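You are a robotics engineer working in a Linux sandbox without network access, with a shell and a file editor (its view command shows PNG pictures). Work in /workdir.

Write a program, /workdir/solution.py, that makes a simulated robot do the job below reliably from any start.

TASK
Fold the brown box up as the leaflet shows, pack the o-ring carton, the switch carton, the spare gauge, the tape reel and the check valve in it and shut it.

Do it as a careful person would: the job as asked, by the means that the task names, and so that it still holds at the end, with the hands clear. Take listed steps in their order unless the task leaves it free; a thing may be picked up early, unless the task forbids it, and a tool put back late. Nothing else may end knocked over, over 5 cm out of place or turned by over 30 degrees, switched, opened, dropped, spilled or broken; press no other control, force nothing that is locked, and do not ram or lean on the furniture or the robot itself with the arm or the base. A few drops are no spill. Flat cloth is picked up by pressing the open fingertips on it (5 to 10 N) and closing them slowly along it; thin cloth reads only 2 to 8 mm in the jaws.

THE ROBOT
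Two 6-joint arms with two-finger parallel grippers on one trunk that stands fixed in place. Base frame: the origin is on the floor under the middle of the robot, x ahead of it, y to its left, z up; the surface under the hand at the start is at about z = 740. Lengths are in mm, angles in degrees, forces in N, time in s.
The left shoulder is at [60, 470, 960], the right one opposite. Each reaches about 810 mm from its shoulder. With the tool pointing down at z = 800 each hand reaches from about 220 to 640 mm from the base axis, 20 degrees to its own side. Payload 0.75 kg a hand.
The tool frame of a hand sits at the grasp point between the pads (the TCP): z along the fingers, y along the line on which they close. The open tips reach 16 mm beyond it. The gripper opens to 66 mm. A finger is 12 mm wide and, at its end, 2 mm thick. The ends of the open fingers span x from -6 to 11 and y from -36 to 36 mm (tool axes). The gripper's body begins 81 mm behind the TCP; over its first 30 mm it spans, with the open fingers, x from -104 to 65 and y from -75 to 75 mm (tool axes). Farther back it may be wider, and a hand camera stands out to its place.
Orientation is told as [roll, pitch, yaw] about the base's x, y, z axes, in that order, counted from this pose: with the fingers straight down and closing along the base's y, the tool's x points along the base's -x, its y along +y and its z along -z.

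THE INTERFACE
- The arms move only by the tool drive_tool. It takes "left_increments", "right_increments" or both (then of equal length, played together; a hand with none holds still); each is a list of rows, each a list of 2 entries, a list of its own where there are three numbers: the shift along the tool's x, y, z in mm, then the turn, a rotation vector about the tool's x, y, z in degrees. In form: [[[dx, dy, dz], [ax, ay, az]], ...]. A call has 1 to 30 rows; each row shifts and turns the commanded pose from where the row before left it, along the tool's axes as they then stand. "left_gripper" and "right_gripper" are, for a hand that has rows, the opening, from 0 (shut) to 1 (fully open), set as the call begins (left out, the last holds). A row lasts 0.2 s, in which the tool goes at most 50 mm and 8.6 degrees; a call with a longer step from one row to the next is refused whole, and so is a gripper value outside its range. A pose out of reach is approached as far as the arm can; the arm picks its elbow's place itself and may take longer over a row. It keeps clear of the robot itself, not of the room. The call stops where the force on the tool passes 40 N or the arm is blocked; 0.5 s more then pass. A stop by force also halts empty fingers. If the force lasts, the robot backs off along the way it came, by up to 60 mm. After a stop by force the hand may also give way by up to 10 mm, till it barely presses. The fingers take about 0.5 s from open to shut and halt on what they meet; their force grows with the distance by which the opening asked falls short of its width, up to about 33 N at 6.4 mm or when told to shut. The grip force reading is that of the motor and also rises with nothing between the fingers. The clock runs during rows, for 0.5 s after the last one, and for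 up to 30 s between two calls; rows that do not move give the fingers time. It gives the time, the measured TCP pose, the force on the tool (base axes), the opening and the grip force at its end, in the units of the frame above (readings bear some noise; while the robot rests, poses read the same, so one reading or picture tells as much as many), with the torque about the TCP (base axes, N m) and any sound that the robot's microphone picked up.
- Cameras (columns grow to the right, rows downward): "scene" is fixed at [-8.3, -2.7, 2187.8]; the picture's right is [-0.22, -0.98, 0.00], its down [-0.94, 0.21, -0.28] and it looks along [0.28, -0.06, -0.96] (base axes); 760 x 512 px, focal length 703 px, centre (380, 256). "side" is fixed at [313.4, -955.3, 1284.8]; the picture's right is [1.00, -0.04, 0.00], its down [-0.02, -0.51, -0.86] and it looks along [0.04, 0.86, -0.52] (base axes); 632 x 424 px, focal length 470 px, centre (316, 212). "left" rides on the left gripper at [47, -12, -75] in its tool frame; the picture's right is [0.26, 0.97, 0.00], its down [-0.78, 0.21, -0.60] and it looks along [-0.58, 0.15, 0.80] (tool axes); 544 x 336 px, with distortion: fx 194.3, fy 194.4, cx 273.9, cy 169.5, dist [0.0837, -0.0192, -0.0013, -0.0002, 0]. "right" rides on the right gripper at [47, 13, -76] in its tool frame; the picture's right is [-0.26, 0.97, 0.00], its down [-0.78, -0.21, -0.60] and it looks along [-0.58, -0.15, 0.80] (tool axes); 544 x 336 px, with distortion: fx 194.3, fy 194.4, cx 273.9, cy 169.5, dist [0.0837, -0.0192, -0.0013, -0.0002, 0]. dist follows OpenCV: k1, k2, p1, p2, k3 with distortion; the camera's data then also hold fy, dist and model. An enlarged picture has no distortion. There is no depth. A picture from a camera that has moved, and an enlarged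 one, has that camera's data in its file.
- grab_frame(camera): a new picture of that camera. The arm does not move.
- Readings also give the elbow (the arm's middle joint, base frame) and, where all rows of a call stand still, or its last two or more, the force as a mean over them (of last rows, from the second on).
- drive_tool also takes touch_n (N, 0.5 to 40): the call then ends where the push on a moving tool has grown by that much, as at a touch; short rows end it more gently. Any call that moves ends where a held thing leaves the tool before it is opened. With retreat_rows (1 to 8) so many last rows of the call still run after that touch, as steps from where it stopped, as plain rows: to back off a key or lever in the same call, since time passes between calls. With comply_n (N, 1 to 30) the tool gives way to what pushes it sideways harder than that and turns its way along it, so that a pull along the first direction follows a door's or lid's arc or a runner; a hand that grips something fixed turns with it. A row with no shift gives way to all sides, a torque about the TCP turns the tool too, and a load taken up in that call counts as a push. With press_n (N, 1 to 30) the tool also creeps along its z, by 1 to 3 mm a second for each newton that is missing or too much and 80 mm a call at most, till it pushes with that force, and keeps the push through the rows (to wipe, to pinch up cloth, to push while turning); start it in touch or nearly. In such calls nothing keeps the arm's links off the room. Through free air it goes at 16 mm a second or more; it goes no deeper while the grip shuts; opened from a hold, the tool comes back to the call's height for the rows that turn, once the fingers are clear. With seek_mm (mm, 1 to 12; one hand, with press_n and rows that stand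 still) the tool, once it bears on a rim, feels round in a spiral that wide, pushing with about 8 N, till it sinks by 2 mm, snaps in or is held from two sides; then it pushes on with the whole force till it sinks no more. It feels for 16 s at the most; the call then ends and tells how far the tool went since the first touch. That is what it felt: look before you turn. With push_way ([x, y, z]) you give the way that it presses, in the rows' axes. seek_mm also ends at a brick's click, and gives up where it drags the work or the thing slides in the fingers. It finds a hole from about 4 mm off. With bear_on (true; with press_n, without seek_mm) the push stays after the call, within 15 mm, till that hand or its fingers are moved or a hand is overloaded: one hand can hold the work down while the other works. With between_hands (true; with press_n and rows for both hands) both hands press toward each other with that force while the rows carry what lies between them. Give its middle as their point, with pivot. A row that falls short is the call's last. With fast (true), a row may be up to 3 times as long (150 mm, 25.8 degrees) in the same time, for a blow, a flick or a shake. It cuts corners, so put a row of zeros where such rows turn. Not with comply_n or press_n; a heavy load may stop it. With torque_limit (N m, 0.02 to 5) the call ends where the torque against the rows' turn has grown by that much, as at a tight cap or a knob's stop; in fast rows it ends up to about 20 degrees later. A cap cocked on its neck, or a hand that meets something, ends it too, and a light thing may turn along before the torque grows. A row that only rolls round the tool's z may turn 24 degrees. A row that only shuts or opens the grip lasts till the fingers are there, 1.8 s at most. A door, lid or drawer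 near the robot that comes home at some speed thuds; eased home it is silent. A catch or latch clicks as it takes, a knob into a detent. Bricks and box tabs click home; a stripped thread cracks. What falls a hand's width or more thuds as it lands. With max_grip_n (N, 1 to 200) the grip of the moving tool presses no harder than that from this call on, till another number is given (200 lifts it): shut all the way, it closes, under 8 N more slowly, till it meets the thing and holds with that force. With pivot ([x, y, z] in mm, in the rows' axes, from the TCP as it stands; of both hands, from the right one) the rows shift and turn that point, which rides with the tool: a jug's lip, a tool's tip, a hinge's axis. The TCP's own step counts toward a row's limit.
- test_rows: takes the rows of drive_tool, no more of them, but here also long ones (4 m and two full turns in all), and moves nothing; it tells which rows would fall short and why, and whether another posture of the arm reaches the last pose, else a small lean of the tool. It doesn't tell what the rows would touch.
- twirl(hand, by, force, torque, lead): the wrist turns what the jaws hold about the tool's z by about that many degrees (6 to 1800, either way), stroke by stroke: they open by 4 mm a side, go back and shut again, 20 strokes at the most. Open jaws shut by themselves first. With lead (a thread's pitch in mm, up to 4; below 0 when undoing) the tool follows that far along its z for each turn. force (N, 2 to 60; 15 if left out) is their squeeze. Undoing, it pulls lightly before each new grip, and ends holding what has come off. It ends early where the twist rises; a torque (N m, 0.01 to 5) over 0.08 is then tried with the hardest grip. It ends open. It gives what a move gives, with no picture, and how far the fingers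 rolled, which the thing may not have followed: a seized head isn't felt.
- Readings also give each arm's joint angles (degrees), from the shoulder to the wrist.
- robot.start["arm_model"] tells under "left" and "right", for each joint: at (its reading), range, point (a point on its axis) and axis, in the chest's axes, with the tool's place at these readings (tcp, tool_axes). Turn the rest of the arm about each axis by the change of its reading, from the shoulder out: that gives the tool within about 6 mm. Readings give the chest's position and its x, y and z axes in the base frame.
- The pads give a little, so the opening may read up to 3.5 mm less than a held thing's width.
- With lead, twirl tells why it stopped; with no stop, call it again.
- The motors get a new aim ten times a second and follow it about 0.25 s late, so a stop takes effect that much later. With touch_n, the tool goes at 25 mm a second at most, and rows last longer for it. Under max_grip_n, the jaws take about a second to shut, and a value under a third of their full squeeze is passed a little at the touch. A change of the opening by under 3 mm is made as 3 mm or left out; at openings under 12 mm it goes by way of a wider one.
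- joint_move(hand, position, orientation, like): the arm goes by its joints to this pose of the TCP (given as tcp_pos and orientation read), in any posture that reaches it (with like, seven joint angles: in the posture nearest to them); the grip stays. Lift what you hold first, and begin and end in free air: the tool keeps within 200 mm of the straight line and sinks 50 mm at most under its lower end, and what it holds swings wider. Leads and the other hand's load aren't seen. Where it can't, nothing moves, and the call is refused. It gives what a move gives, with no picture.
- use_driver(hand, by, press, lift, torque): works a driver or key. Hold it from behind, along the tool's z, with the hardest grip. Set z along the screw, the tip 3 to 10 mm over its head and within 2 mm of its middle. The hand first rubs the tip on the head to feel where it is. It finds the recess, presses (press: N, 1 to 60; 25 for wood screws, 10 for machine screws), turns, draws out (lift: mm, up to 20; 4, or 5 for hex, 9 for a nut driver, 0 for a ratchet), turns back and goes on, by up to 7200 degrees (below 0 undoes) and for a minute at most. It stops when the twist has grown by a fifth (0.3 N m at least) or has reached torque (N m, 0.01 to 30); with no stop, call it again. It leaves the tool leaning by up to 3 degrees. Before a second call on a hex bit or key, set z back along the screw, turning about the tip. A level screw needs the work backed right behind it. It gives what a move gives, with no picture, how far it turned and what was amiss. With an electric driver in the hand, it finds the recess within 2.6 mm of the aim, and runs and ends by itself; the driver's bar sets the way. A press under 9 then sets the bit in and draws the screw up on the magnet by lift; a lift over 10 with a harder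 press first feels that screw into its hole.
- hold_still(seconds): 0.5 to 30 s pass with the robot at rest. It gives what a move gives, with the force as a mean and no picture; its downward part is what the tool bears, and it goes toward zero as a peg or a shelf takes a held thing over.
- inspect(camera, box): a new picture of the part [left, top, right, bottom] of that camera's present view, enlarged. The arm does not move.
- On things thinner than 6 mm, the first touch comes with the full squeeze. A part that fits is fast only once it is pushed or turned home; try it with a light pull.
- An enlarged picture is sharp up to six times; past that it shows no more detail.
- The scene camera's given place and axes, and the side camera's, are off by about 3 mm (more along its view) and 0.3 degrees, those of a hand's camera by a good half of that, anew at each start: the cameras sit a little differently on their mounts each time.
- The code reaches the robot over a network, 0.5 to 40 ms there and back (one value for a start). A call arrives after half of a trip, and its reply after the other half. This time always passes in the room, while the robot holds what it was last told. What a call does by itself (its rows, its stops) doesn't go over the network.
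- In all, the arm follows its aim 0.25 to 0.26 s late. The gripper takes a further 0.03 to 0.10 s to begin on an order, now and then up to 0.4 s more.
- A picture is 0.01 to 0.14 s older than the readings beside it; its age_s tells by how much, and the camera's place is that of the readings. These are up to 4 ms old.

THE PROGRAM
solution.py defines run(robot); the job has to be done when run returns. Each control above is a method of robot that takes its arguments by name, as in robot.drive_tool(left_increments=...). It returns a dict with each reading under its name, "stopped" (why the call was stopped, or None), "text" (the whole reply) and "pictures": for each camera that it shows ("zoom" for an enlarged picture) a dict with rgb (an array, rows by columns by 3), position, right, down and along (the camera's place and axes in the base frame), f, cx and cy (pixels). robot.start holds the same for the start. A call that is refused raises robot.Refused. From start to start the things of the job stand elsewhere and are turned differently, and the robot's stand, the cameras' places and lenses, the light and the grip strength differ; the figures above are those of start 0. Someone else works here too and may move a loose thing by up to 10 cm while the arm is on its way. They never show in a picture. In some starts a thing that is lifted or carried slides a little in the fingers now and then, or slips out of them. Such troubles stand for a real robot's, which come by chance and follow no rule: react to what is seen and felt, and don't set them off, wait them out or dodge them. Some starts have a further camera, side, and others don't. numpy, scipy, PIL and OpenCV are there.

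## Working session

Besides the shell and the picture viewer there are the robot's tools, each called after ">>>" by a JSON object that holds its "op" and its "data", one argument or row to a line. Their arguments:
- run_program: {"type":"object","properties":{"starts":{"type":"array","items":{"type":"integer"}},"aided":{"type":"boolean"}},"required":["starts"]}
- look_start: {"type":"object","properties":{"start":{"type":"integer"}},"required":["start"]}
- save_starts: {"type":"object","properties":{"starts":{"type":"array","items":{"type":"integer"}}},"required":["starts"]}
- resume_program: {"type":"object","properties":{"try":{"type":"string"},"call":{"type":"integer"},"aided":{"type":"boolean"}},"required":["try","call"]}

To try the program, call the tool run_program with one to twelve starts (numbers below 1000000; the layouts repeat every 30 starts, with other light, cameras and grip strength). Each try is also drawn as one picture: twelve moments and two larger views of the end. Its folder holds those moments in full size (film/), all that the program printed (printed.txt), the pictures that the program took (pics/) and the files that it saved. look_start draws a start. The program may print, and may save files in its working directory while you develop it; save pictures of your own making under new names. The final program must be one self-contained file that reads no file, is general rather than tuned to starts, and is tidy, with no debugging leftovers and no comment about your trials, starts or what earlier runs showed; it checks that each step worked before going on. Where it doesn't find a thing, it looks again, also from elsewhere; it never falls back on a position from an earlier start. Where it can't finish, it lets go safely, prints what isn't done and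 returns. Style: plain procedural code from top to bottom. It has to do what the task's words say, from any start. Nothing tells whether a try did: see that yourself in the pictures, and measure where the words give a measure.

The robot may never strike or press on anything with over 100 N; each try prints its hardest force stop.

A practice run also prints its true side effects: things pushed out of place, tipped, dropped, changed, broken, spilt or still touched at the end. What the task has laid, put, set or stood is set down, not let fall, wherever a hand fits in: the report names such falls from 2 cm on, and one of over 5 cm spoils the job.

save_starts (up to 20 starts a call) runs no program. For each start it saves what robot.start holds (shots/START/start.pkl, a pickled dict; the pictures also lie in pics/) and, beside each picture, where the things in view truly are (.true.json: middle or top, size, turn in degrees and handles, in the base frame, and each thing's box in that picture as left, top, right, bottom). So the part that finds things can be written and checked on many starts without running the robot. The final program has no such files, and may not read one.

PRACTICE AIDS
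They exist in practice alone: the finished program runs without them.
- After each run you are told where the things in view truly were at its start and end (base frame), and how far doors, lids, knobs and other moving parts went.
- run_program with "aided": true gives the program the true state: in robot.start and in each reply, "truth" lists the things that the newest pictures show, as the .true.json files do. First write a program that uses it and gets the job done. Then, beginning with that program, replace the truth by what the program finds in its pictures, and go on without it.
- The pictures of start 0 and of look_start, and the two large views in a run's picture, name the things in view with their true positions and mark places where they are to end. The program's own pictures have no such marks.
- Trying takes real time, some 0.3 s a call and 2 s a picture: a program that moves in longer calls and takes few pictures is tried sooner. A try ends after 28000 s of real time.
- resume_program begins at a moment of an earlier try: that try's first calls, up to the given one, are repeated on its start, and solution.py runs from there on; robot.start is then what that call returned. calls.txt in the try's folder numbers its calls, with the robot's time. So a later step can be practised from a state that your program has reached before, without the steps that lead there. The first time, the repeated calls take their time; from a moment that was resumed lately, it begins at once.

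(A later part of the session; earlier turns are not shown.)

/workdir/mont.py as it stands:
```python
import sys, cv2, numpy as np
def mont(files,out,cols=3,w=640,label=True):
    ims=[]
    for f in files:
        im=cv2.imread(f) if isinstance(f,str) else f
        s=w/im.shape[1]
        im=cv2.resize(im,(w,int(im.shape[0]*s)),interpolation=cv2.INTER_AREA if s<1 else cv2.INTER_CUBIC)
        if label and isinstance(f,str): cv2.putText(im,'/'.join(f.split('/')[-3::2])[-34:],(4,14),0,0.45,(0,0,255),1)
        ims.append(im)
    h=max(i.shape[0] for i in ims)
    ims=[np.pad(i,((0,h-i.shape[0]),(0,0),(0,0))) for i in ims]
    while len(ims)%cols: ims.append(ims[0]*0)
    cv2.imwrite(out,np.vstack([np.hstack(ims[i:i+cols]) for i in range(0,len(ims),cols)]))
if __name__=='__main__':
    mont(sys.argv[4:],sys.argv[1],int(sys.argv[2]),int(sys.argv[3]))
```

```bash
cd /workdir; cat dev.py
```

```text
import pickle,json,time
np.set_printoptions(precision=1,suppress=True,linewidth=170)
TR={}
def heard(r):
    for t in r.get('truth',[]): TR[t['name']]=t
    for l in r['text'].split('\n'):
        if not l.startswith(('time_s','left_','right_','chest','left joints allow','right joints allow','taken','stops so far')) and 'times;' not in l: print('  !!',l[:200])
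SHORT={'right side':'side+','left side':'side-','right front ear':'front ear+','left front ear':'front ear-','right back ear':'back ear+','left back ear':'back ear-','front wall':'front','wall top':'rim','inner wall':'inner','back wall':'back','lid':'lid','lid flap':'flap','right lid wing':'wing+','left lid wing':'wing-'}
AB=lambda n:''.join(w[0] for w in n[:-1].split()).upper()+n[-1] if n[-1] in '+-' else n
def true_angles(): return {SHORT[n[10:]]:t['now'] for n,t in TR.items() if 'now' in t}
LAST={}
def angles():
    ta=true_angles(); b=TR.get('brown box'); r=' '.join('%s=%.0f'%(AB(n),a) for n,a in ta.items() if abs(a-LAST.get(n,0))>.9); LAST.update({n:a for n,a in ta.items() if abs(a-LAST.get(n,0))>.9})
    if b:
        v=np.r_[b['centre'],b['yaw']]
        if abs(wrap(v-LAST.get('b',0))).max()>.9: LAST['b']=v; r+=' box %s'%v
    return r
def show(h,tag=''):
    p,R=where(h); b=TR.get('brown box',{}); g=S.arm[h].goal
    print(tag,h[0],'d',p-g[0],'rot',np.degrees(rotvec(R@g[1].T)),'F',np.array(S.reply.get(h+'_mean force',S.reply[h+'_contact_force'])),'w',S.reply[h+'_gripper_width'],S.reply[h+'_grasp_force'],'|',angles())
def proj(pic,P):
    D=np.asarray(P,float)-np.asarray(pic['position']); z=D@pic['along']
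    return pic['cx']+pic['f']*(D@pic['right'])/z,pic['cy']+pic['f']*(D@pic['down'])/z
CAMS={}
def zoom(cam,P,half):
    if cam not in CAMS: CAMS[cam]=S.robot.start['pictures'].get(cam) or S.robot.grab_frame(camera=cam)['pictures'][cam]
    pic=CAMS[cam]; P=np.array(P,float); u,v=proj(pic,P); w=pic['f']*half/np.linalg.norm(P-pic['position']); H,W=pic['rgb'].shape[:2]
    r=S.robot.inspect(camera=cam,box=[int(max(0,u-w)),int(max(0,v-w*.67)),int(min(W,u+w)),int(min(H,v+w*.67))]); heard(r)
    return r['pictures']['zoom']
NS=[0]
SNAPS=False
def snap(tag,half=170,hand=None,force=False):
    if not (SNAPS or force) or 'side' not in S.robot.start['pictures'] and 'side' not in CAMS: return show(hand,tag) if hand else None
    NS[0]+=1; im=np.ascontiguousarray(zoom('side',(S.arm[hand].goal[0]+box_point(0,0,30))/2 if hand else box_point(0,0,30),half)['rgb'][...,::-1]); im=cv2.resize(im,(600,400),interpolation=cv2.INTER_AREA)
    cv2.putText(im,tag,(4,18),0,.6,(0,0,255),2); cv2.imwrite('snap%02d.png'%NS[0],im)
    if hand: show(hand,tag)
    else: print(tag,angles())
def overlay(view,camera,box,reach=3,scale=None):
    scale=scale or (2 if view.picture['rgb'].shape[1]<600 else 1)
    im=view.picture['rgb'].copy(); im[np.isnan(view.card),2]+=40
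    im=cv2.resize(im,None,fx=scale,fy=scale,interpolation=cv2.INTER_CUBIC); poses=placed(box)
    for name,(R,t) in poses.items():
        P=np.c_[np.array(PANELS[name][3],float),np.zeros(len(PANELS[name][3]))]; P[:,2]=1.5*np.sign((camera[1]-t)@R[:,2])
        P=np.concatenate([np.linspace(a,b,14) for a,b in zip(P,np.roll(P,-1,0))])@R.T+t
        ok=((P-camera[1])@camera[0][:,2]>20)&(first_hit(poses,camera[1],P,name)>.97)
        px=(project(view.picture,camera,P)+.5)*scale-.5
        for a,b,o,o2 in zip(px,px[1:],ok,ok[1:]):
            if o and o2 and abs(a).max()<5000 and abs(b).max()<5000: cv2.line(im,tuple((a*16).astype(int)),tuple((b*16).astype(int)),(0,255,0),1,cv2.LINE_AA,4)
    for name,local,px,n in find_edges(view,camera,poses,reach):
        for p in px: cv2.circle(im,tuple(((p+.5)*scale-.5).round().astype(int)),1,(255,0,0),-1)
    return im
def sheet(ims,cols,name='v/a.png',width=None):
    if width: ims=[cv2.resize(i,(width,int(i.shape[0]*width/i.shape[1])),interpolation=cv2.INTER_AREA) for i in ims]
    h=max(i.shape[0] for i in ims); w=max(i.shape[1] for i in ims); out=np.zeros((h*-(-len(ims)//cols),w*cols,3),np.uint8)
    for k,i in enumerate(ims): out[k//cols*h:k//cols*h+i.shape[0],k%cols*w:k%cols*w+i.shape[1]]=i
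    cv2.imwrite(name,out[...,::-1])
NV=[0]
def seen(views,cameras,slack=None,agree=None):
    NV[0]+=1; pickle.dump((S.box,true_angles(),[(v.hand,c) for v,c in zip(views,cameras)],S.robot.n),open('look%02d.pkl'%NV[0],'wb')); sheet([overlay(v,c,S.box) for v,c in zip(views,cameras)],min(3,len(views)),'look%02d.jpg'%NV[0],660)
    b=TR.get('brown box'); ta=true_angles()
    if b: print('look%02d'%NV[0],''.join((v.hand or 's')[0] for v in views),sum(agree.values()) if agree else '',np.concatenate([np.zeros(0)]+[k for v,k in zip(views,slack.reshape(-1,6)) if v.hand]) if slack is not None else '','err',np.array([S.box['x']-b['centre'][0],S.box['y']-b['centre'][1],wrap(S.box['yaw']-b['yaw'])]),' '.join('%s=%.0f(%.0f)'%(AB(n),S.box[n],ta.get(n,0)) for n in list(PANELS)[1:] if abs(S.box[n]-ta.get(n,0))>3.5))
TIMES={}
def times(): print('TIME',{k:(v[0],round(v[1]),v[2]) for k,v in TIMES.items()},'cpu %.0f'%time.process_time())
class Counted:
    def __init__(s,robot,n=0): s.r,s.n,s.start,s.Refused=robot,n,robot.start,robot.Refused
    def __getattr__(s,k):
        def f(**a):
            t=time.time(); r=getattr(s.r,k)(**a); s.n+=1
            e=TIMES.setdefault(k+a.get('camera','')[:1],[0,0,0]); e[0]+=1; e[1]+=time.time()-t; e[2]+=len(a.get('left_increments') or a.get('right_increments') or []); return r
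        return f
def save(tag):
    d=dict(vars(S)); r=d.pop('robot'); pickle.dump((d,TR,CAMS,r.n),open(f'state_{tag}.pkl','wb')); print('== saved',tag,'at call',r.n)
def load(robot,run,tag):
    d,t,c,n=pickle.load(open(f'/workdir/runs/{run}/state_{tag}.pkl','rb')); vars(S).update(d); TR.update(t); CAMS.update(c); S.robot=Counted(robot,n); S.clicks=0; S.setbacks=0; S.chance=np.random.default_rng(1); angles()

def true_place(n):
    t=TR[n]; c=np.array(t['centre'][:2],float); yaw=t['yaw']
    if n=='spare gauge': c=c+7.5*rot_z(np.radians(yaw))[:2,1]; yaw-=90
    return (*c,yaw)
def true_things(): S.things={n:true_place(n) for n in THINGS if n in TR}
def seen_things():
    if TR: print('things',' '.join('%s %s%s'%(n[:2],np.array(S.things[n]).round().astype(int),(np.array(S.things[n][:2])-true_place(n)[:2]).round().astype(int) if n in TR else '') if n in S.things else n[:2]+' MISSING' for n in THINGS))
def note(*a): print(*a)
def why(hand,poses):
    solved=[inverse(hand,p,R) for p,R,_ in poses]; q=np.array([s[0] for s in solved])
    c=np.vstack([p+(lambda c:c[c[:,2]<-1])(hand_solid(w)[1])@R.T for p,R,w in poses])
    return 'span %.0f lift %.0f pitch %.0f..%.0f r4 %.0f..%.0f r6 %.0f..%.0f jump %.0f plat %.0f tab %.0f'%(max(s[1] for s in solved),q[:,1].max(),q[:,4].min(),q[:,4].max(),q[:,3].min(),q[:,3].max(),q[:,5].min(),q[:,5].max(),abs(np.diff(q,axis=0)).max(),np.maximum(c[:,0]-175,c[:,2]-855).min(),c[:,2].min()-TABLE)

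def play(robot,first=0,last=99,run=None,tag=None):
    import traceback
    if run: load(robot,run,tag or 's%d'%(first-1))
    else: S.reply=robot.start; note_mounts(robot.start); heard(robot.start); begin(Counted(robot))
    t0=time.time()
    for k,(what,step) in list(enumerate(STEPS))[first:last+1]:
        try: step()
        except Exception as e:
            print(traceback.format_exc(limit=-3)); print('FAILED',what,e); save('f%d'%k); snap('fail',220,force=True); return
        print('#### done',what,'t=%.0f real %.0f'%(S.reply['time_s'],time.time()-t0),' '.join('%s=%.0f'%(AB(n),a) for n,a in true_angles().items() if abs(a)>1)); save('s%d'%k)
    times(); print('END',' '.join('%s=%.0f'%(AB(n),a) for n,a in true_angles().items() if abs(a)>1))

def probe(hand,name,tag):
    keep=(dict(S.box),S.offset[hand].copy(),S.arm[hand].goal); pr=globals()['print']; globals()['print']=lambda *a:None
    S.box[name]=S.box[name] or .01
    def tips():
        p,R=where(hand); point,out,up,along=crease(name); y=R[:,1]*np.sign(R[:,1]@out)*opening(hand)/2
        return np.array([[(p+k*y-point)@out,(p+k*y)[2]-TABLE] for k in (-1,1)]).ravel()
    a=tips(); fit_box([hand_view(hand)],{'x':6,'y':6,'yaw':2,name:3},(14,10,6,4,3)); b=tips(); globals()['print']=pr
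    print('   probe',tag,'look%02d'%NV[0],'read',a,'seen',b,'angle %.1f'%S.box[name]); show(hand,'   '+tag); S.box,S.offset[hand],S.arm[hand].goal=keep
say=print
def print(*a):
    with open('log.txt','a') as f: say(*a,file=f)
    if str(a[0]).startswith(('FAILED','END')): say(*a)
```

```bash
cd /workdir; cat box.py; cat plan.py
```

```text
# The blank in its own axes (y toward the lid): parent, a point on the crease, way outward, outline.
def mirrored(outline):
    return [(-x, y) for x, y in outline][::-1]


SIDE = [(101.5, -83.2), (154.4, -83.2), (154.4, 83.2), (101.5, 83.2)]
EAR = [(104.8, 83.3), (152.6, 83.3), (152.6, 122.6), (142.6, 143.1), (104.8, 143.1)]
FRONT_EAR = [(x, -y) for x, y in EAR][::-1]
WING = [(97, 146), (105, 147.4), (114.9, 153.7), (124, 164), (133, 178), (141.7, 195.4), (141.3, 278.5), (97, 295.8)]
PANELS = {
    "base": (None, (0, 0), (0, 1), [(-101.5, -86.5), (101.5, -86.5), (101.5, 86.5), (-101.5, 86.5)]),
    "side+": ("base", (101.5, 0), (1, 0), SIDE),
    "side-": ("base", (-101.5, 0), (-1, 0), mirrored(SIDE)),
    "front ear+": ("side+", (0, -83.25), (0, -1), FRONT_EAR),
    "front ear-": ("side-", (0, -83.25), (0, -1), mirrored(FRONT_EAR)),
    "back ear+": ("side+", (0, 83.25), (0, 1), EAR),
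    "back ear-": ("side-", (0, 83.25), (0, 1), mirrored(EAR)),
    "front": ("base", (0, -86.5), (0, -1), [(-103, -139.5), (103, -139.5), (103, -86.5), (-103, -86.5)]),
    "rim": ("front", (0, -139.5), (0, -1), [(-99, -146.3), (99, -146.3), (99, -139.5), (-99, -139.5)]),
    "inner": ("rim", (0, -146.3), (0, -1), [(-96, -197.5), (96, -197.5), (99, -146.3), (-99, -146.3)]),
    "back": ("base", (0, 86.5), (0, 1), [(-101.2, 86.5), (101.2, 86.5), (101.2, 139.6), (-101.2, 139.6)]),
    "lid": ("back", (0, 139.6), (0, 1), [(-97.3, 139.6), (97.3, 139.6), (97.3, 302.5), (-97.3, 302.5)]),
    "wing+": ("lid", (97, 0), (1, 0), WING),
    "wing-": ("lid", (-97, 0), (-1, 0), mirrored(WING)),
    "flap": ("lid", (0, 302.5), (0, 1), [(-92, 302.5), (92, 302.5), (80, 347), (-80, 347)]),
}
POSE = ["x", "y", "yaw"]


def within(name, points, margin=0.0):
    """Which of these points, in the blank's axes, lie on a panel."""
    a = np.array(PANELS[name][3], float)
    along = np.roll(a, -1, 0) - a
    out = np.column_stack([along[:, 1], -along[:, 0]]) / np.linalg.norm(along, axis=1)[:, None]
    return (points[:, :2] @ out.T - (a * out).sum(1) <= margin).all(1)


def cut_edges(name):
    """Points every few mm along the cut edges of a panel, each with its outward direction."""
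    corners, rows = np.array(PANELS[name][3], float), []
    for a, b in zip(corners, np.roll(corners, -1, 0)):
        n, along = max(1, int(np.linalg.norm(b - a) / 4)), unit(b - a)
        rows += [[*(a + (b - a) * (k + 0.5) / n), 0, along[1], -along[0], 0] for k in range(n)]
    rows = np.array(rows)
    keep = ~np.any([within(other, rows[:, :3] + rows[:, 3:]) for other in PANELS], 0)
    if name == "inner":
        rows[(rows[:, 1] < -197) & (abs(abs(rows[:, 0]) - 55.5) < 16), 1] -= 3.0
    return rows[keep]


EDGES = {name: cut_edges(name) for name in PANELS}


def flat_box(x, y, yaw):
    return {**dict.fromkeys(list(PANELS)[1:], 0.0), "x": x, "y": y, "yaw": yaw}


def placed(box):
    """Rotation and shift that take each panel from the blank's axes to where it is."""
    poses = {"base": (rot_z(np.radians(box["yaw"])), np.array([box["x"], box["y"], TABLE + 1.5]))}
    for name, (parent, point, (dx, dy), _) in list(PANELS.items())[1:]:
        R, t = poses[parent]
        bent, point = R @ turn((dy, -dx, 0), box[name]), np.array([*point, 0.0])
        poses[name] = (bent, t + R @ point - bent @ point)
    return poses


def hand_hulls(p, R, opening):
    """Corner points of the convex parts of a hand."""
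    def block(*rings):
        return p + np.array([(x, y, z) for xs, ys, z in rings for x in xs for y in ys], float) @ R.T
    w = opening / 2
    fingers = [block(((-6, 6), (s * w, s * (w + 2)), 0), ((-21, 25), (s * (w + 3), s * (w + 24)), -55),
                     ((-25, 30), (s * (w + 4), s * (w + 24)), -88)) for s in (1, -1)]
    return fingers + [block(((-15, 35), (-75, 75), -88), ((-15, 35), (-75, 75), -117)),
                      block(((-104, 40), (-27, 27), -117), ((-104, 40), (-27, 27), -160)),
                      block(((45, 65), (-25, 25), -83), ((20, 65), (-25, 25), -117)),
                      block(((-35, 35), (-35, 35), -117), ((-35, 35), (-35, 35), -216))]


def other(hand):
    return HANDS[hand == "left"]


def arm_hulls(hand, pose=None, width=None):
    """Corner points of the convex parts of a hand and its arm, where they are or would be."""
    p, R = pose or where(hand)
    _, _, elbow, wrist = forward(hand, inverse(hand, p, R)[0])
    cube = 32 * np.array([(x, y, z) for x in (-1, 1) for y in (-1, 1) for z in (-1, 1)])
    links = [np.vstack([a + cube, b + cube]) for a, b in ((wrist, elbow), (elbow, SHOULDER[hand]))]
    return hand_hulls(p, R, opening(hand) if width is None else width) + links


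def box_point(x, y, z=0.0):
    """A place given in the box's axes, z from the table."""
    return rot_z(np.radians(S.box["yaw"])) @ [x, y, z] + [S.box["x"], S.box["y"], TABLE]


def camera_of(picture):
    return np.column_stack([picture[k] for k in ("right", "down", "along")]), np.array(picture["position"], float)


def project(picture, camera, points):
    """Pixel places of points."""
    local = (points - camera[1]) @ camera[0]
    x, y = local[:, :2].T / np.maximum(local[:, 2], 1.0)
    k1, k2, p1, p2 = picture.get("dist", np.zeros(5))[:4]
    r2 = np.minimum(x * x + y * y, 3.2)
    radial = 1 + k1 * r2 + k2 * r2 * r2
    x, y = x * radial + 2 * p1 * x * y + p2 * (r2 + 2 * x * x), y * radial + p1 * (r2 + 2 * y * y) + 2 * p2 * x * y
    return np.column_stack([picture["cx"] + picture["f"] * x, picture["cy"] + picture.get("fy", picture["f"]) * y])


def cardness(rgb):
    """High on the card's faces, near zero on the table and on cut edges."""
    red, green, blue = cv2.split(cv2.GaussianBlur(rgb.astype(np.float32), (0, 0), 0.6))
    table, card = (blue > 1.15 * red) & (blue > 40), (red > 1.35 * blue) & (red > 50) & (green > 0.65 * red)
    level = red - (np.median(red[table] / blue[table]) if table.sum() > 200 else 0.6) * blue
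    return level / (np.median(level[card]) if card.sum() > 200 else 100.0)


def first_hit(poses, eye, points, skip=None):
    """At what fraction of the way from the eye to each point a panel is met (inf for none)."""
    best = np.full(len(points), np.inf)
    for name, (R, t) in poses.items():
        if name != skip:
            origin, rays = (eye - t) @ R, (points - eye) @ R
            for face in (1.5, -1.5):
                k = (face - origin[2]) / np.where(abs(rays[:, 2]) < 1e-6, 1e-6, rays[:, 2])
                best = np.where((k > 0) & within(name, origin + k[:, None] * rays), np.minimum(best, k), best)
    return best


def edge_near(image, pixels, normal, reach):
    """Where the image falls most steeply along each normal, and whether that is a clear edge."""
    width = max(1.0, reach / 4)
    steps, n = np.arange(-reach - width, reach + width + 0.1, 0.5), int(2 * width)
    grid = (pixels[:, None] + steps[:, None] * normal[:, None]).astype(np.float32)
    total = cv2.remap(image, grid, None, cv2.INTER_LINEAR, borderValue=np.nan)
    blind = np.cumsum(np.isnan(total), 1)
    total = np.cumsum(np.clip(np.nan_to_num(total), -0.2, 1.3), 1)
    step = (2 * total[:, n:-n] - total[:, :-2 * n] - total[:, 2 * n:]) / n
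    step[blind[:, 2 * n:] > blind[:, :-2 * n]] = 0
    offsets = steps[n:-n] + 0.25
    k = np.clip(np.argmax(step * (1 - 0.3 * (offsets / reach) ** 2), 1), 1, len(offsets) - 2)
    before, peak, after = (step[np.arange(len(k)), k + d] for d in (-1, 0, 1))
    shift = offsets[k] + 0.25 * (before - after) / np.minimum(before - 2 * peak + after, -1e-6)
    good = (peak > 0.2) & (peak >= np.maximum(before, after)) & (np.minimum(before, after) > 0)
    return pixels + shift[:, None] * normal, good


def normals(picture, camera, points, along):
    """Pixel places of points on edges, and the unit normals of the edges there."""
    pixels = project(picture, camera, points)
    tangent = project(picture, camera, points + along) - pixels
    return pixels, tangent[:, ::-1] * [1, -1] / (np.linalg.norm(tangent, axis=1)[:, None] + 1e-9)


def find_edges(view, camera, poses, reach, names=tuple(PANELS)[1:]):
    """Look for the box's cut edges near where they should be: (panel, points, pixels, normals)."""
    found, eye, width = [], camera[1], max(1.0, reach / 4)
    for name in names:
        R, t = poses[name]
        facing = np.sign((eye - t) @ R[:, 2])
        local = EDGES[name][:, :3] + 1.5 * facing * UP
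        points, out = local @ R.T + t, EDGES[name][:, 3:] @ R.T
        pixels, normal = normals(view.picture, camera, points, np.cross(R[:, 2], out))
        scale = ((project(view.picture, camera, points + out) - pixels) * normal).sum(1)
        normal, scale = normal * np.sign(scale)[:, None], abs(scale) + 1e-6
        cut = ((project(view.picture, camera, points - 3 * facing * R[:, 2]) - pixels) * normal).sum(1)
        clear = np.isinf(first_hit(poses, eye, points + out * (2 * width / scale)[:, None], name))
        good = (clear | (cut > 1.5 * width)) & (first_hit(poses, eye, points, name) > 0.99)
        good &= (25 * scale > 2 * width) & ((points - eye) @ camera[0][:, 2] > 20)
        if good.any():
            pixels, seen = edge_near(view.card, pixels[good], normal[good], reach)
            found.append((name, local[good][seen], pixels[seen], normal[good][seen]))
    return found


def fit(views, model, spread, reaches):
    """Adjust numbers, each of a known spread about zero, till the box's edges lie on those in the views.

    The model gives, for these numbers, the box and each view's camera. Also returned: the numbers'
    remaining spread, and for each panel how many edge points agree.
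    """
    def misses(numbers, edges):
        box, cameras = model(numbers)
        poses = placed(box)
        return np.concatenate([np.zeros(0)] + [
            ((project(view.picture, camera, local @ poses[name][0].T + poses[name][1]) - pixels) * normal).sum(1)
            for view, camera, found in zip(views, cameras, edges) for name, local, pixels, normal in found])
    numbers, spread = np.zeros(len(spread)), np.array(spread, float)
    for reach in reaches:
        box, cameras = model(numbers)
        edges = [find_edges(view, camera, placed(box), reach) for view, camera in zip(views, cameras)]
        miss = misses(numbers, edges)
        slopes = np.array([misses(numbers + 0.01 * e * spread, edges) - miss for e in np.eye(len(spread))]).T / 0.01
        change, noise = np.zeros(len(spread)), max(0.6, reach / 6)
        for soft in (6, 4, 3, 2, 1.5, 1, 1):
            weight = 0.3 / noise**2 / (1 + ((miss + slopes @ change) / (soft * noise)) ** 2) ** 2
            normal = slopes.T @ (slopes * weight[:, None]) + np.eye(len(spread))
            change = np.linalg.solve(normal, -slopes.T @ (miss * weight) - numbers / spread)
        numbers += change * spread
    names = np.array([name for found in edges for name, local, _, _ in found for _ in local])
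    agree = abs(miss + slopes @ change) < 1.0
    return numbers, spread * np.sqrt(np.diag(np.linalg.inv(normal))), {n: int(agree[names == n].sum()) for n in PANELS}


def view_of(picture, camera, hulls):
    """A picture made ready for fitting, blind where the robot's parts stand before the lens."""
    card = cardness(picture["rgb"])
    blind = np.zeros(card.shape, np.uint8)
    for corners in hulls:
        k = np.linspace(0, 1, 6)[:, None, None, None]
        points = (k * corners[:, None] + (1 - k) * corners[None]).reshape(-1, 3)
        points = points[(points - camera[1]) @ camera[0][:, 2] > 15]
        if len(points) > 2:
            pixels = np.clip(project(picture, camera, points), -3000, 4000)
            cv2.fillConvexPoly(blind, cv2.convexHull(pixels.astype(np.int32)), 1)
    dark = picture["rgb"].max(2) < 0.55 * np.percentile(picture["rgb"].max(2), 75)
    card[cv2.dilate(cv2.dilate(blind, np.ones((11, 11))) & dark, np.ones((5, 5))) > 0] = np.nan
    red, green, blue = cv2.split(cv2.GaussianBlur(picture["rgb"].astype(np.float32), (0, 0), 1.0))
    brown = ((red > 1.4 * blue) & (green > 0.65 * red) & (red > 0.95 * green)).astype(np.float32) - (blue > 1.05 * red)
    return SimpleNamespace(picture=picture, camera=camera, card=card, brown=brown * ~np.isnan(card))


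def shifted(camera, numbers):
    """A camera turned about its own place (degrees, base axes) and shifted."""
    return turn(numbers[:3], 1) @ camera[0], camera[1] + numbers[3:6]


def hand_solid(width):
    """The faces of a hand's convex parts, their corners, and points all over them, in tool axes."""
    width = round(width / 11) * 11
    if width not in SOLIDS:
        parts = hand_hulls(np.zeros(3), np.eye(3), width)
        faces = [np.unique(ConvexHull(part).equations.round(3), axis=0) for part in parts]
        grid = np.mgrid[-104:66:14, -75:76:15, -216:1:12].reshape(3, -1).T.astype(float)
        depth = np.min([(grid @ f[:, :3].T + f[:, 3]).max(1) for f in faces], 0)
        SOLIDS[width] = faces, np.vstack(parts), np.vstack(parts + [grid[(depth <= 1) & (depth > -11)]])
    return SOLIDS[width]


SOLIDS = {}


def room(pose, points):
    """How far a hand (place, axes, opening) is from the nearest of some points."""
    local = (points - pose[0]) @ pose[1]
    local = local[(abs(local - [-20, 0, -108]) < [145, 135, 168]).all(1)]
    if not len(local):
        return 60.0
    return min((local @ f[:, :3].T + f[:, 3]).max(1).min() for f in hand_solid(pose[2])[0])


def hand_points(poses):
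    """Points all over a hand as it takes these poses."""
    points = np.vstack([p + hand_solid(width)[2] @ R.T for p, R, width in poses])
    return points[np.unique(np.round(points / 12) @ [1e6, 1e3, 1], return_index=True)[1]]


def panel_grid(name):
    corners = np.array(PANELS[name][3], float)
    grid = np.mgrid[-160:160:12, -200:350:12].reshape(2, -1).T
    rim = [np.linspace(a, b, int(np.linalg.norm(b - a) / 7) + 2) for a, b in zip(corners, np.roll(corners, -1, 0))]
    points = np.vstack(rim + [grid[within(name, grid, -4)]])
    return np.column_stack([points, np.zeros(len(points))])


GRIDS = {name: panel_grid(name) for name in PANELS}


def card_points(box, names=PANELS):
    """Points on those parts of the named panels that stand off the table."""
    poses = placed(box)
    points = np.vstack([GRIDS[name] @ poses[name][0].T + poses[name][1] for name in names])
    return points[points[:, 2] > TABLE + 10]


def family(name):
    """A panel and all that hang on it."""
    return [name] + [n for child in PANELS if PANELS[child][0] == name for n in family(child)]


def shortfall(value, least, wanted):
    """0 for a margin as wide as wanted, 1 for the least that will do, and steeply more below that."""
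    k = max(0.0, (wanted - value) / (wanted - least))
    return k * k if k <= 1 else 10 * k


def strain(hand, poses):
    """How near an arm comes to its limits, to its stand or to the table in a series of poses."""
    solved = [inverse(hand, p, R) for p, R, _ in poses]
    q, span = np.array([s[0] for s in solved]), max(s[1] for s in solved)
    corners = np.vstack([p + (lambda c: c[c[:, 2] < -1])(hand_solid(width)[1]) @ R.T for p, R, width in poses])
    return (shortfall(-span, -594, -555) + shortfall(-q[:, 1].max(), -68, -60)
            + shortfall(q[:, 4].min(), 12, 25) + shortfall(-q[:, 4].max(), -121, -108)
            + shortfall(-abs(q[:, [3, 5]]).max(), -168, -150) + shortfall(-abs(np.diff(q, axis=0)).max(), -70, -25)
            + shortfall(np.maximum(corners[:, 0] - 175, corners[:, 2] - 855).min(), 0, 15)
            + shortfall(corners[:, 2].min() - TABLE, 5, 15))


def ranked(options, poses_of, obstacles, within=1):
    """Options (dislike, hand, ...) with their costs, best first; obstacles are (points, least, wanted)."""
    trials = [(option, poses_of(*option[1:])) for option in options]
    trials = sorted([(option[0] + strain(option[1], poses) + 0.5 * S.setbacks * S.chance.random(), option, poses)
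                     for option, poses in trials], key=lambda trial: trial[0])
    results, best = [], np.inf
    for cost, option, poses in trials:
        if cost > best + within:
            break
        cost += sum(shortfall(min(room(pose, points) for pose in poses), least, wanted) for points, least, wanted in obstacles)
        results.append((cost, option[1:]))
        best = min(best, cost)
    return sorted(results, key=lambda r: r[0])


def around(skip=None):
    """The leaflet and the loose things, as an obstacle."""
    return np.vstack([S.leaflet] + [body(name, *place) for name, place in S.things.items() if name != skip]), 2, 15
```

```bash
cd /workdir; cat see.py
```

```text
def opening(hand):
    return S.reply[hand + "_gripper_width"]


def note_mounts(start):
    """Each hand camera's pose in its tool's axes."""
    S.mount, S.slip = {}, {hand: np.zeros(3) for hand in HANDS}
    for hand in HANDS:
        (p, R), (axes, eye) = forward(hand, read_joints(hand))[:2], camera_of(start["pictures"][hand])
        S.mount[hand] = (R.T @ axes, R.T @ (eye - p))


def hand_view(hand):
    """A view from a hand's camera, with the joint angles at which it was taken."""
    reply = S.robot.grab_frame(camera=hand)
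    heard(reply)
    picture = reply["pictures"][hand]
    axes, eye = camera_of(picture)
    R = Rotation.from_matrix(axes @ S.mount[hand][0].T).as_matrix()
    p = eye - R @ S.mount[hand][1]
    q = inverse(hand, p, R)[0]
    hulls = hand_hulls(*true_pose(hand, q), opening(hand))[:2] + arm_hulls(other(hand))
    view = view_of(picture, hand_camera(hand, q + S.offset[hand]), hulls)
    view.hand, view.q = hand, q
    return view


def hand_camera(hand, q):
    p, R = forward(hand, q)[:2]
    return R @ S.mount[hand][0], p + R @ (S.mount[hand][1] + S.slip[hand])


def scene_view(centre=None, half=0.0):
    """A view from the overhead camera: all of it, or enlarged about a place."""
    if centre is None:
        reply = S.robot.grab_frame(camera="scene")
        S.scene = picture = reply["pictures"]["scene"]
    else:
        corners = project(S.scene, shifted(camera_of(S.scene), S.scene_error),
                          centre + half * np.array([[1, 0, 0], [0, 1, 0], [-1, 0, 0], [0, -1, 0]]))
        middle, radius = corners.mean(0), np.linalg.norm(corners - corners.mean(0), axis=1).max()
        limit = np.array(S.scene["rgb"].shape[1::-1])
        box = np.concatenate([np.clip(middle - radius, 0, limit - 20), np.clip(middle + radius, 20, limit)])
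        reply = S.robot.inspect(camera="scene", box=box.astype(int).tolist())
        picture = reply["pictures"]["zoom"]
    heard(reply)
    view = view_of(picture, shifted(camera_of(picture), S.scene_error), arm_hulls("left") + arm_hulls("right"))
    view.hand = None
    return view


def search_box(view):
    """Find the box, folded as it is known to be, anywhere on the table."""
    score, xs, ys = from_above(view, view.brown, TABLE, 4.0)
    score, best = np.pad(score, 100), (-np.inf,)
    for yaw in range(0, 360, 3):
        shape = np.zeros((201, 201), np.uint8)
        for name, (R, t) in placed({**S.box, "x": 0, "y": 0, "yaw": yaw}).items():
            corners = np.array(PANELS[name][3]) @ R[:2, :2].T + t[:2]
            cv2.fillConvexPoly(shape, np.round(corners[:, ::-1] / 4 + 100).astype(np.int32), 1)
        pattern = 2.0 * shape - cv2.dilate(shape, np.ones((9, 9)))
        _, value, _, (column, row) = cv2.minMaxLoc(cv2.matchTemplate(score, pattern.astype(np.float32), cv2.TM_CCORR))
        best = max(best, (value / abs(pattern).sum(), xs[row], ys[column], yaw))
    S.box.update(x=best[1], y=best[2], yaw=best[3])
    return best[0] > 0.5


def correct(hand, change):
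    """Take a hand's joints to be off by so much more."""
    arm = S.arm[hand]
    loaded = inverse(hand, *arm.goal[:2])[0] + change
    S.offset[hand] = S.offset[hand] + change
    arm.goal = (*forward(hand, loaded)[:2], arm.goal[2])


def fit_box(views, spreads, reaches):
    """Fit the named measures of the box to views, and with them the joints of the hands that took them."""
    names, before = list(spreads), dict(S.box)

    def model(numbers):
        box = {**before, **{name: before[name] + change for name, change in zip(names, numbers)}}
        return box, [hand_camera(view.hand, view.q + S.offset[view.hand] + slack) if view.hand else shifted(view.camera, slack)
                     for view, slack in zip(views, numbers[len(names):].reshape(-1, 6))]
    slack = [[0.15, 0.3, 0.3, 0.6, 0.6, 0.6] if view.hand else [0.01, 0.01, 0.01, 0.2, 0.2, 0.2] for view in views]
    numbers, doubt, agree = fit(views, model, [*spreads.values(), *np.ravel(slack)], reaches)
    S.box, cameras = model(numbers)
    seen(views, cameras, numbers[len(names):], agree)
    for view, slack in zip(views, numbers[len(names):].reshape(-1, 6)):
        if view.hand:
            correct(view.hand, slack)
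    return agree


def covered(view, poses):
    """The pixels of a view that the box's outline covers: 1 for each that is brown, -1 for bare table."""
    shape = np.zeros(view.brown.shape, np.uint8)
    for name, (R, t) in poses.items():
        corners = np.array(PANELS[name][3], float) @ R[:, :2].T + t
        if ((corners - view.camera[1]) @ view.camera[0][:, 2]).min() > 15:
            cv2.fillConvexPoly(shape, np.round(project(view.picture, view.camera, corners) * 8).astype(np.int32), 1, shift=3)
    return view.brown[shape > 0]


def flutes(view, poses, name):
    """How many mm of a panel's outer edge show the corrugation's light and dark pattern where they should."""
    if name[:-1] not in FLUTED:
        return 0.0
    (x, y0, y1), (R, t) = FLUTED[name[:-1]], poses[name]
    grid = np.stack(np.meshgrid(x if name[-1] == "+" else -x, np.arange(y0, y1, 0.5), (-0.8, 0, 0.8)), -1)[:, 0]
    pixels = project(view.picture, view.camera, grid.reshape(-1, 3) @ R.T + t).reshape(-1, 3, 2).astype(np.float32)
    shade = np.log(cv2.remap(view.picture["rgb"][..., 0], pixels, None, cv2.INTER_LINEAR, borderMode=cv2.BORDER_REPLICATE) + 10.0)
    ripple = np.median(abs(shade - cv2.blur(shade, (1, 15))), 0).mean()
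    return (y1 - y0) * max(0.0, ripple - 0.03) / 0.1


FLUTED = {"side": (154.4, -80, 80), "front ear": (152.6, -122, -88), "back ear": (152.6, 88, 122), "wing": (141.5, 198, 276)}


def scan(views, name, low, high):
    """Set a fold to the angle at which its outline, edges and corrugation fit best."""
    def score(view, poses):
        edges = sum(len(found[1]) for found in find_edges(view, view.camera, poses, 2, family(name)))
        pixel = np.linalg.norm(view.camera[1] - box_point(0, 0)) / view.picture["f"]
        return edges + covered(view, poses).sum() * pixel**2 / 16 + 3 * flutes(view, poses, name)
    angles = np.arange(low, high + 1, 2.0)
    scores = [sum(score(view, placed({**S.box, name: angle})) for view in views) - 0.1 * abs(angle - S.box[name]) for angle in angles]
    S.box[name] = angles[np.argmax(np.convolve(np.pad(scores, 1, "edge"), [1, 2, 1], "valid"))]


def overhead(names, least):
    """An enlarged view from above of these panels."""
    poses = placed(S.box)
    points = np.vstack([GRIDS[name] @ poses[name][0].T + poses[name][1] for name in names])
    middle = (points.min(0) + points.max(0)) / 2
    return scene_view(middle, max(least, np.linalg.norm(points - middle, axis=1).max() + 10))


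def locate():
    """Fit the box's place to a view from above: how well it fits, the box and the view."""
    view = overhead(PANELS, 200)
    agree = fit_box([view], {"x": 10, "y": 10, "yaw": 4}, (24, 16, 10, 6, 3))
    cover = covered(view, placed(S.box)).mean()
    note("   cover %.2f" % cover)
    return cover + min(sum(agree.values()), 150) / 500, dict(S.box), view


def look_over(*changed):
    """With the hands out of the way, see from above where the box lies and how these folds stand."""
    park()
    best = locate()
    if best[0] < 1.1:
        search_box(scene_view())
        best = max(best, locate(), key=lambda found: found[0])
    quality, S.box, view = best
    if quality < 0.6:
        raise Trouble("the box is not to be seen")
    if changed:
        views = [view, overhead(changed, 150)]
        for name in changed:
            scan(views, name, -70 if "ear" in name else 0.01, 126 if "ear" in name else 100)
        fit_box(views, {"x": 2, "y": 2, "yaw": 1, **dict.fromkeys(changed, 0.5)}, (4, 3, 2))


def look_close(*hands, low=None):
    """Bring these hands and the box to agree, by the hands' own cameras; a panel that lies low may be off."""
    views, folds = [hand_view(hand) for hand in hands], {name: S.box[name] for name in list(PANELS)[1:]}
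    spreads = {name: 8 if name == low else 1 for name, angle in folds.items() if angle or name == low}
    fit_box(views, {"x": 1.5, "y": 1.5, "yaw": 0.4, **spreads}, (10, 6, 4, 3))
    S.box.update(folds)
    for view in views:
        inside = covered(view, placed(S.box))
        note("   close %.2f %.2f" % ((inside < 0).sum() / max(1, len(inside)), 1 - (inside > 0).sum() / max(1, (view.brown > 0).sum())))


def seen(views, cameras, slack=None, agree=None):
    pass


def finger_slip(hand, views):
    """How far a hand's camera sits off its stated place, from the outline of the open fingertips."""
    points, along = [], []
    for s in (1, -1):
        corners = np.array([(10.1, s * 45.2, -22), (6.5, s * 33, 0), (-4, s * 33, 0), (-11.8, s * 35.1, -22)])
        for a, b in zip(corners, corners[1:]):
            points += list(np.linspace(a, b, 12)[2:-2])
            along += [s * unit(a - b)] * 8
    points, picture, (axes, eye) = np.array(points), views[0].picture, S.mount[hand]
    bright = np.max([view.picture["rgb"].max(2) for view in views], 0).astype(np.float32)
    dark = np.clip(1.25 - 1.5 * bright / np.median(bright[:100]), 0, 1)
    slip = np.zeros(3)
    for reach in (14, 8, 4, 3):
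        pixels, normal = normals(picture, (axes, eye + slip), points, np.array(along))
        pixels, good = edge_near(dark, pixels, normal, reach)
        slip = least_squares(lambda d: np.r_[((project(picture, (axes, eye + d), points) - pixels) * normal).sum(1)[good], d / 8],
                             slip, loss="soft_l1", f_scale=0.5).x
    return slip


def park(hands=HANDS):
    """Take hands up and out to their own sides."""
    poses = {hand: (np.array([330.0, -SENSE[hand] * 560, 1020.0]), lean(SENSE[hand] * 10, 5)) for hand in hands}
    away = [hand for hand in hands if np.linalg.norm(S.arm[hand].goal[0] - poses[hand][0]) > 40]
    for hand in away:
        rise(hand)
    if away:
        drive({hand: swing(hand, poses[hand]) for hand in away})
    for hand in away:
        take_over(hand)


def rise(hand, height=830.0):
    p = S.arm[hand].goal[0]
    if p[2] < height - 1:
        move(hand, (p, None, np.zeros(3)), p + (height - p[2]) * UP, wait=0)


def calibrate():
    """Find the blank, and learn from it how far the joints and cameras are off."""
    S.scene_error, S.box = np.zeros(6), flat_box(0, 0, 0)
    park()
    if not any(search_box(scene_view()) for _ in range(3)):
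        raise Trouble("the blank is not to be seen")
    fit_box([scene_view()], {"x": 10, "y": 10, "yaw": 4}, (10, 6, 3, 2))
    overhead, views = scene_view(box_point(0, 70), 330), []
    for hand in HANDS:
        s = -SENSE[hand]
        for x, y, z, facing, azimuth, tilt in ((330, 280, 880, -50, 0, 0), (480, 210, 850, -115, -45, 15), (440, 60, 860, -90, -10, 25),
                                               (310, 70, 850, -15, -90, 20), (330, 150, 890, -45, 135, 15), (380, 200, 830, -75, -100, 25)):
            R = lean(s * azimuth, tilt, s * (azimuth - facing))
            drive({hand: swing(hand, (np.array([x, s * y + 0.5 * S.box["y"], z]), R))}, {hand: 66}, wait=4)
            views.append(hand_view(hand))
        S.slip[hand] = finger_slip(hand, views[-6:])
        park([hand])

    def model(numbers):
        offset = dict(zip(HANDS, (numbers[3:9], numbers[9:15])))
        box = flat_box(*(numbers[:3] + [S.box[name] for name in POSE]))
        return box, [hand_camera(view.hand, view.q + offset[view.hand]) for view in views]
    numbers, _, agree = fit(views, model, [8, 8, 0.6] + [1, 1.5, 1.5, 3, 3, 3] * 2, (36, 30, 22, 14, 8, 5, 3, 3))
    S.box, cameras = model(numbers)
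    seen(views, cameras)
    if sum(agree.values()) < 600:
        raise Trouble("the hand cameras do not show the blank")
    correct("left", numbers[3:9])
    correct("right", numbers[9:15])
    S.scene_error = fit([overhead], lambda numbers: (S.box, [shifted(overhead.camera, numbers)]),
                        [0.3, 0.3, 0.3, 3, 3, 6], (30, 20, 10, 5, 3))[0]
    survey(scene_view())
    S.things = {}
```

```bash
cd /workdir; ls runs/063_start0 | head -30; ls runs/063_start0/film; for s in 15; do echo == $s; sed -n '/done packing/,$p' runs/063_start$s/log.txt | cut -c1-210 | head -30; done
```

```text
calls.txt
film
film.png
log.txt
look01.jpg
look01.pkl
look02.jpg
look02.pkl
look03.jpg
look03.pkl
look04.jpg
look04.pkl
look05.jpg
look05.pkl
look06.jpg
look06.pkl
look07.jpg
look07.pkl
look08.jpg
look08.pkl
look09.jpg
look09.pkl
look10.jpg
look10.pkl
look100.jpg
look100.pkl
look101.jpg
look101.pkl
look102.jpg
look102.pkl
00_0s.png
01_93s.png
02_175s.png
03_405s.png
04_727s.png
05_977s.png
06_1488s.png
07_1784s.png
08_1993s.png
09_2196s.png
10_2341s.png
11_2452s.png
== 15
#### done packing t=1987 real 2751 FE+=90 front=90 S+=90 rim=95 inner=85 BE+=94 W+=97 FE-=90 S-=90 BE-=93 flap=64 W-=90
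== saved s5 at call 884
lift 1.04 right [0, 15, 21, 1] ('left', 0, 50, 0)
look88 lr 66 [-0.   0.   0.   0.4 -0.   0.2  0.   0.1  0.1  0.   0.2  0.1] err [5.3 3.1 0.5] rim=90(95) inner=90(85) flap=58(64)
   close 0.00 0.14
   close 0.02 0.00
grip r d [-1.5 -0.1 -2.3] rot [-0.1 -0.   0.1] F [ 0.8 -0.4  0.8] w 2.4 10.3 | flap=59
up r d [ 1.6 -2.4  0.2] rot [ 0.  -0.  -0.4] F [-4.2 -5.  -0.6] w 2.4 10.7 | lid=12 flap=42 box [ 371.   35.  742. -179.]
look89 s 70 [] err [ 4.8  3.5 -0.2] rim=90(94) inner=90(85) back=15(0) lid=8(-1) flap=58(53)
   cover 0.86
look90 s 62 [] err [  10.2 -230.7 -179.3] rim=90(94) inner=90(85) back=15(0) lid=8(-1) flap=58(53)
   cover 0.78
look91 ss 154 [] err [4.1 3.6 0.4] rim=90(94) inner=90(85) back=4(0) lid=8(-1) flap=60(53)
lid 0.04 [0, 50, 0] [0, 50, 0]
look92 l 47 [-0.   0.   0.   0.2  0.1  0.1] err [4.2 3.6 0.4] rim=90(94) inner=90(85) back=4(0) lid=8(-1) flap=60(53)
   close 0.00 0.14
under r d [ 2.  -0.3 -0.7] rot [-0.2  0.1 -0.3] F [-1.8 -1.1  1.5] w 0.0 25.4 | lid=-0 flap=53 box [ 371.   35.  741. -179.]
push r d [ 1.1 -0.8 -0.5] rot [-0.  -0.  -0.1] F [ 0.1 -1.4 -2.6] w 0.0 25.3 | lid=9 box [ 371.   35.  744. -179.]
push r d [1.9 0.8 0.5] rot [-0.3 -0.2  0.1] F [-2.1 -3.3  0.7] w 0.0 25.5 |  box [ 371.   35.  742. -179.]
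push r d [5.1 0.5 3.3] rot [ 0.3 -0.2 -0.3] F [-1.6 -3.4  5. ] w 0.0 25.8 | back=91 lid=36 box [ 371.   35.  741. -179.]
push r d [ 5.1 -3.5  0. ] rot [-0.5 -0.6 -0.5] F [-2.  -5.5  3.6] w 0.0 25.8 | lid=62
near l d [-0.  -0.7 -0.4] rot [ 0.1  0.1 -0.1] F [-2.8  2.1  0.4] w 0.0 0.1 | lid=60 flap=57 box [ 371.   38.  741. -179.]
tucked l d [ 2.9 -0.1  1.1] rot [-0.4  0.4  1.1] F [-2.6  7.4  1.4] w 0.0 0.0 | BE+=92 back=85 BE-=91 lid=70 flap=111
 r d [2.3 0.9 0.2] rot [-0.3 -0.7 -0. ] F [-1.8 -5.7  5.2] w 0.0 25.4 | 
in l d [ 0.1 -3.3  1.6] rot [-0.4  0.2  0.5] F [-0.2  2.2  1.4] w 0.0 0.1 | back=87 BE-=90 lid=81 flap=109
left r d [2.2 1.  1.7] rot [-0.1 -0.7  0.5] F [-0.7 -3.3  5.5] w 0.0 25.6 | BE+=89 flap=92
pressed r d [-0.  -2.  -1.6] rot [-1.4 -2.1  2.2] F [-0.   1.  13.5] w 0.0 25.9 | back=88 lid=95 flap=85
end r d [ 1.7  1.5 -1.2] rot [-0.2 -0.2  0. ] F [-0.5  0.3 -2.5] w 0.0 25.7 | 
look93 s 31 [] err [6.  2.5 0.1] BE+=94(90) BE-=94(90) rim=90(94) inner=90(85) lid=90(95) W+=90(97) flap=90(85)
   cover 0.70
```

```bash
cd /workdir; python3 mont.py v/a.png 3 520 runs/063_start0/look104.jpg runs/063_start0/look106.jpg runs/063_start0/look107.jpg runs/063_start0/look108.jpg runs/063_start10/look97.jpg runs/063_start10/look99.jpg runs/063_start14/look89.jpg runs/063_start6/look83.jpg runs/063_start6/look85.jpg
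```

```text
(no output)
```

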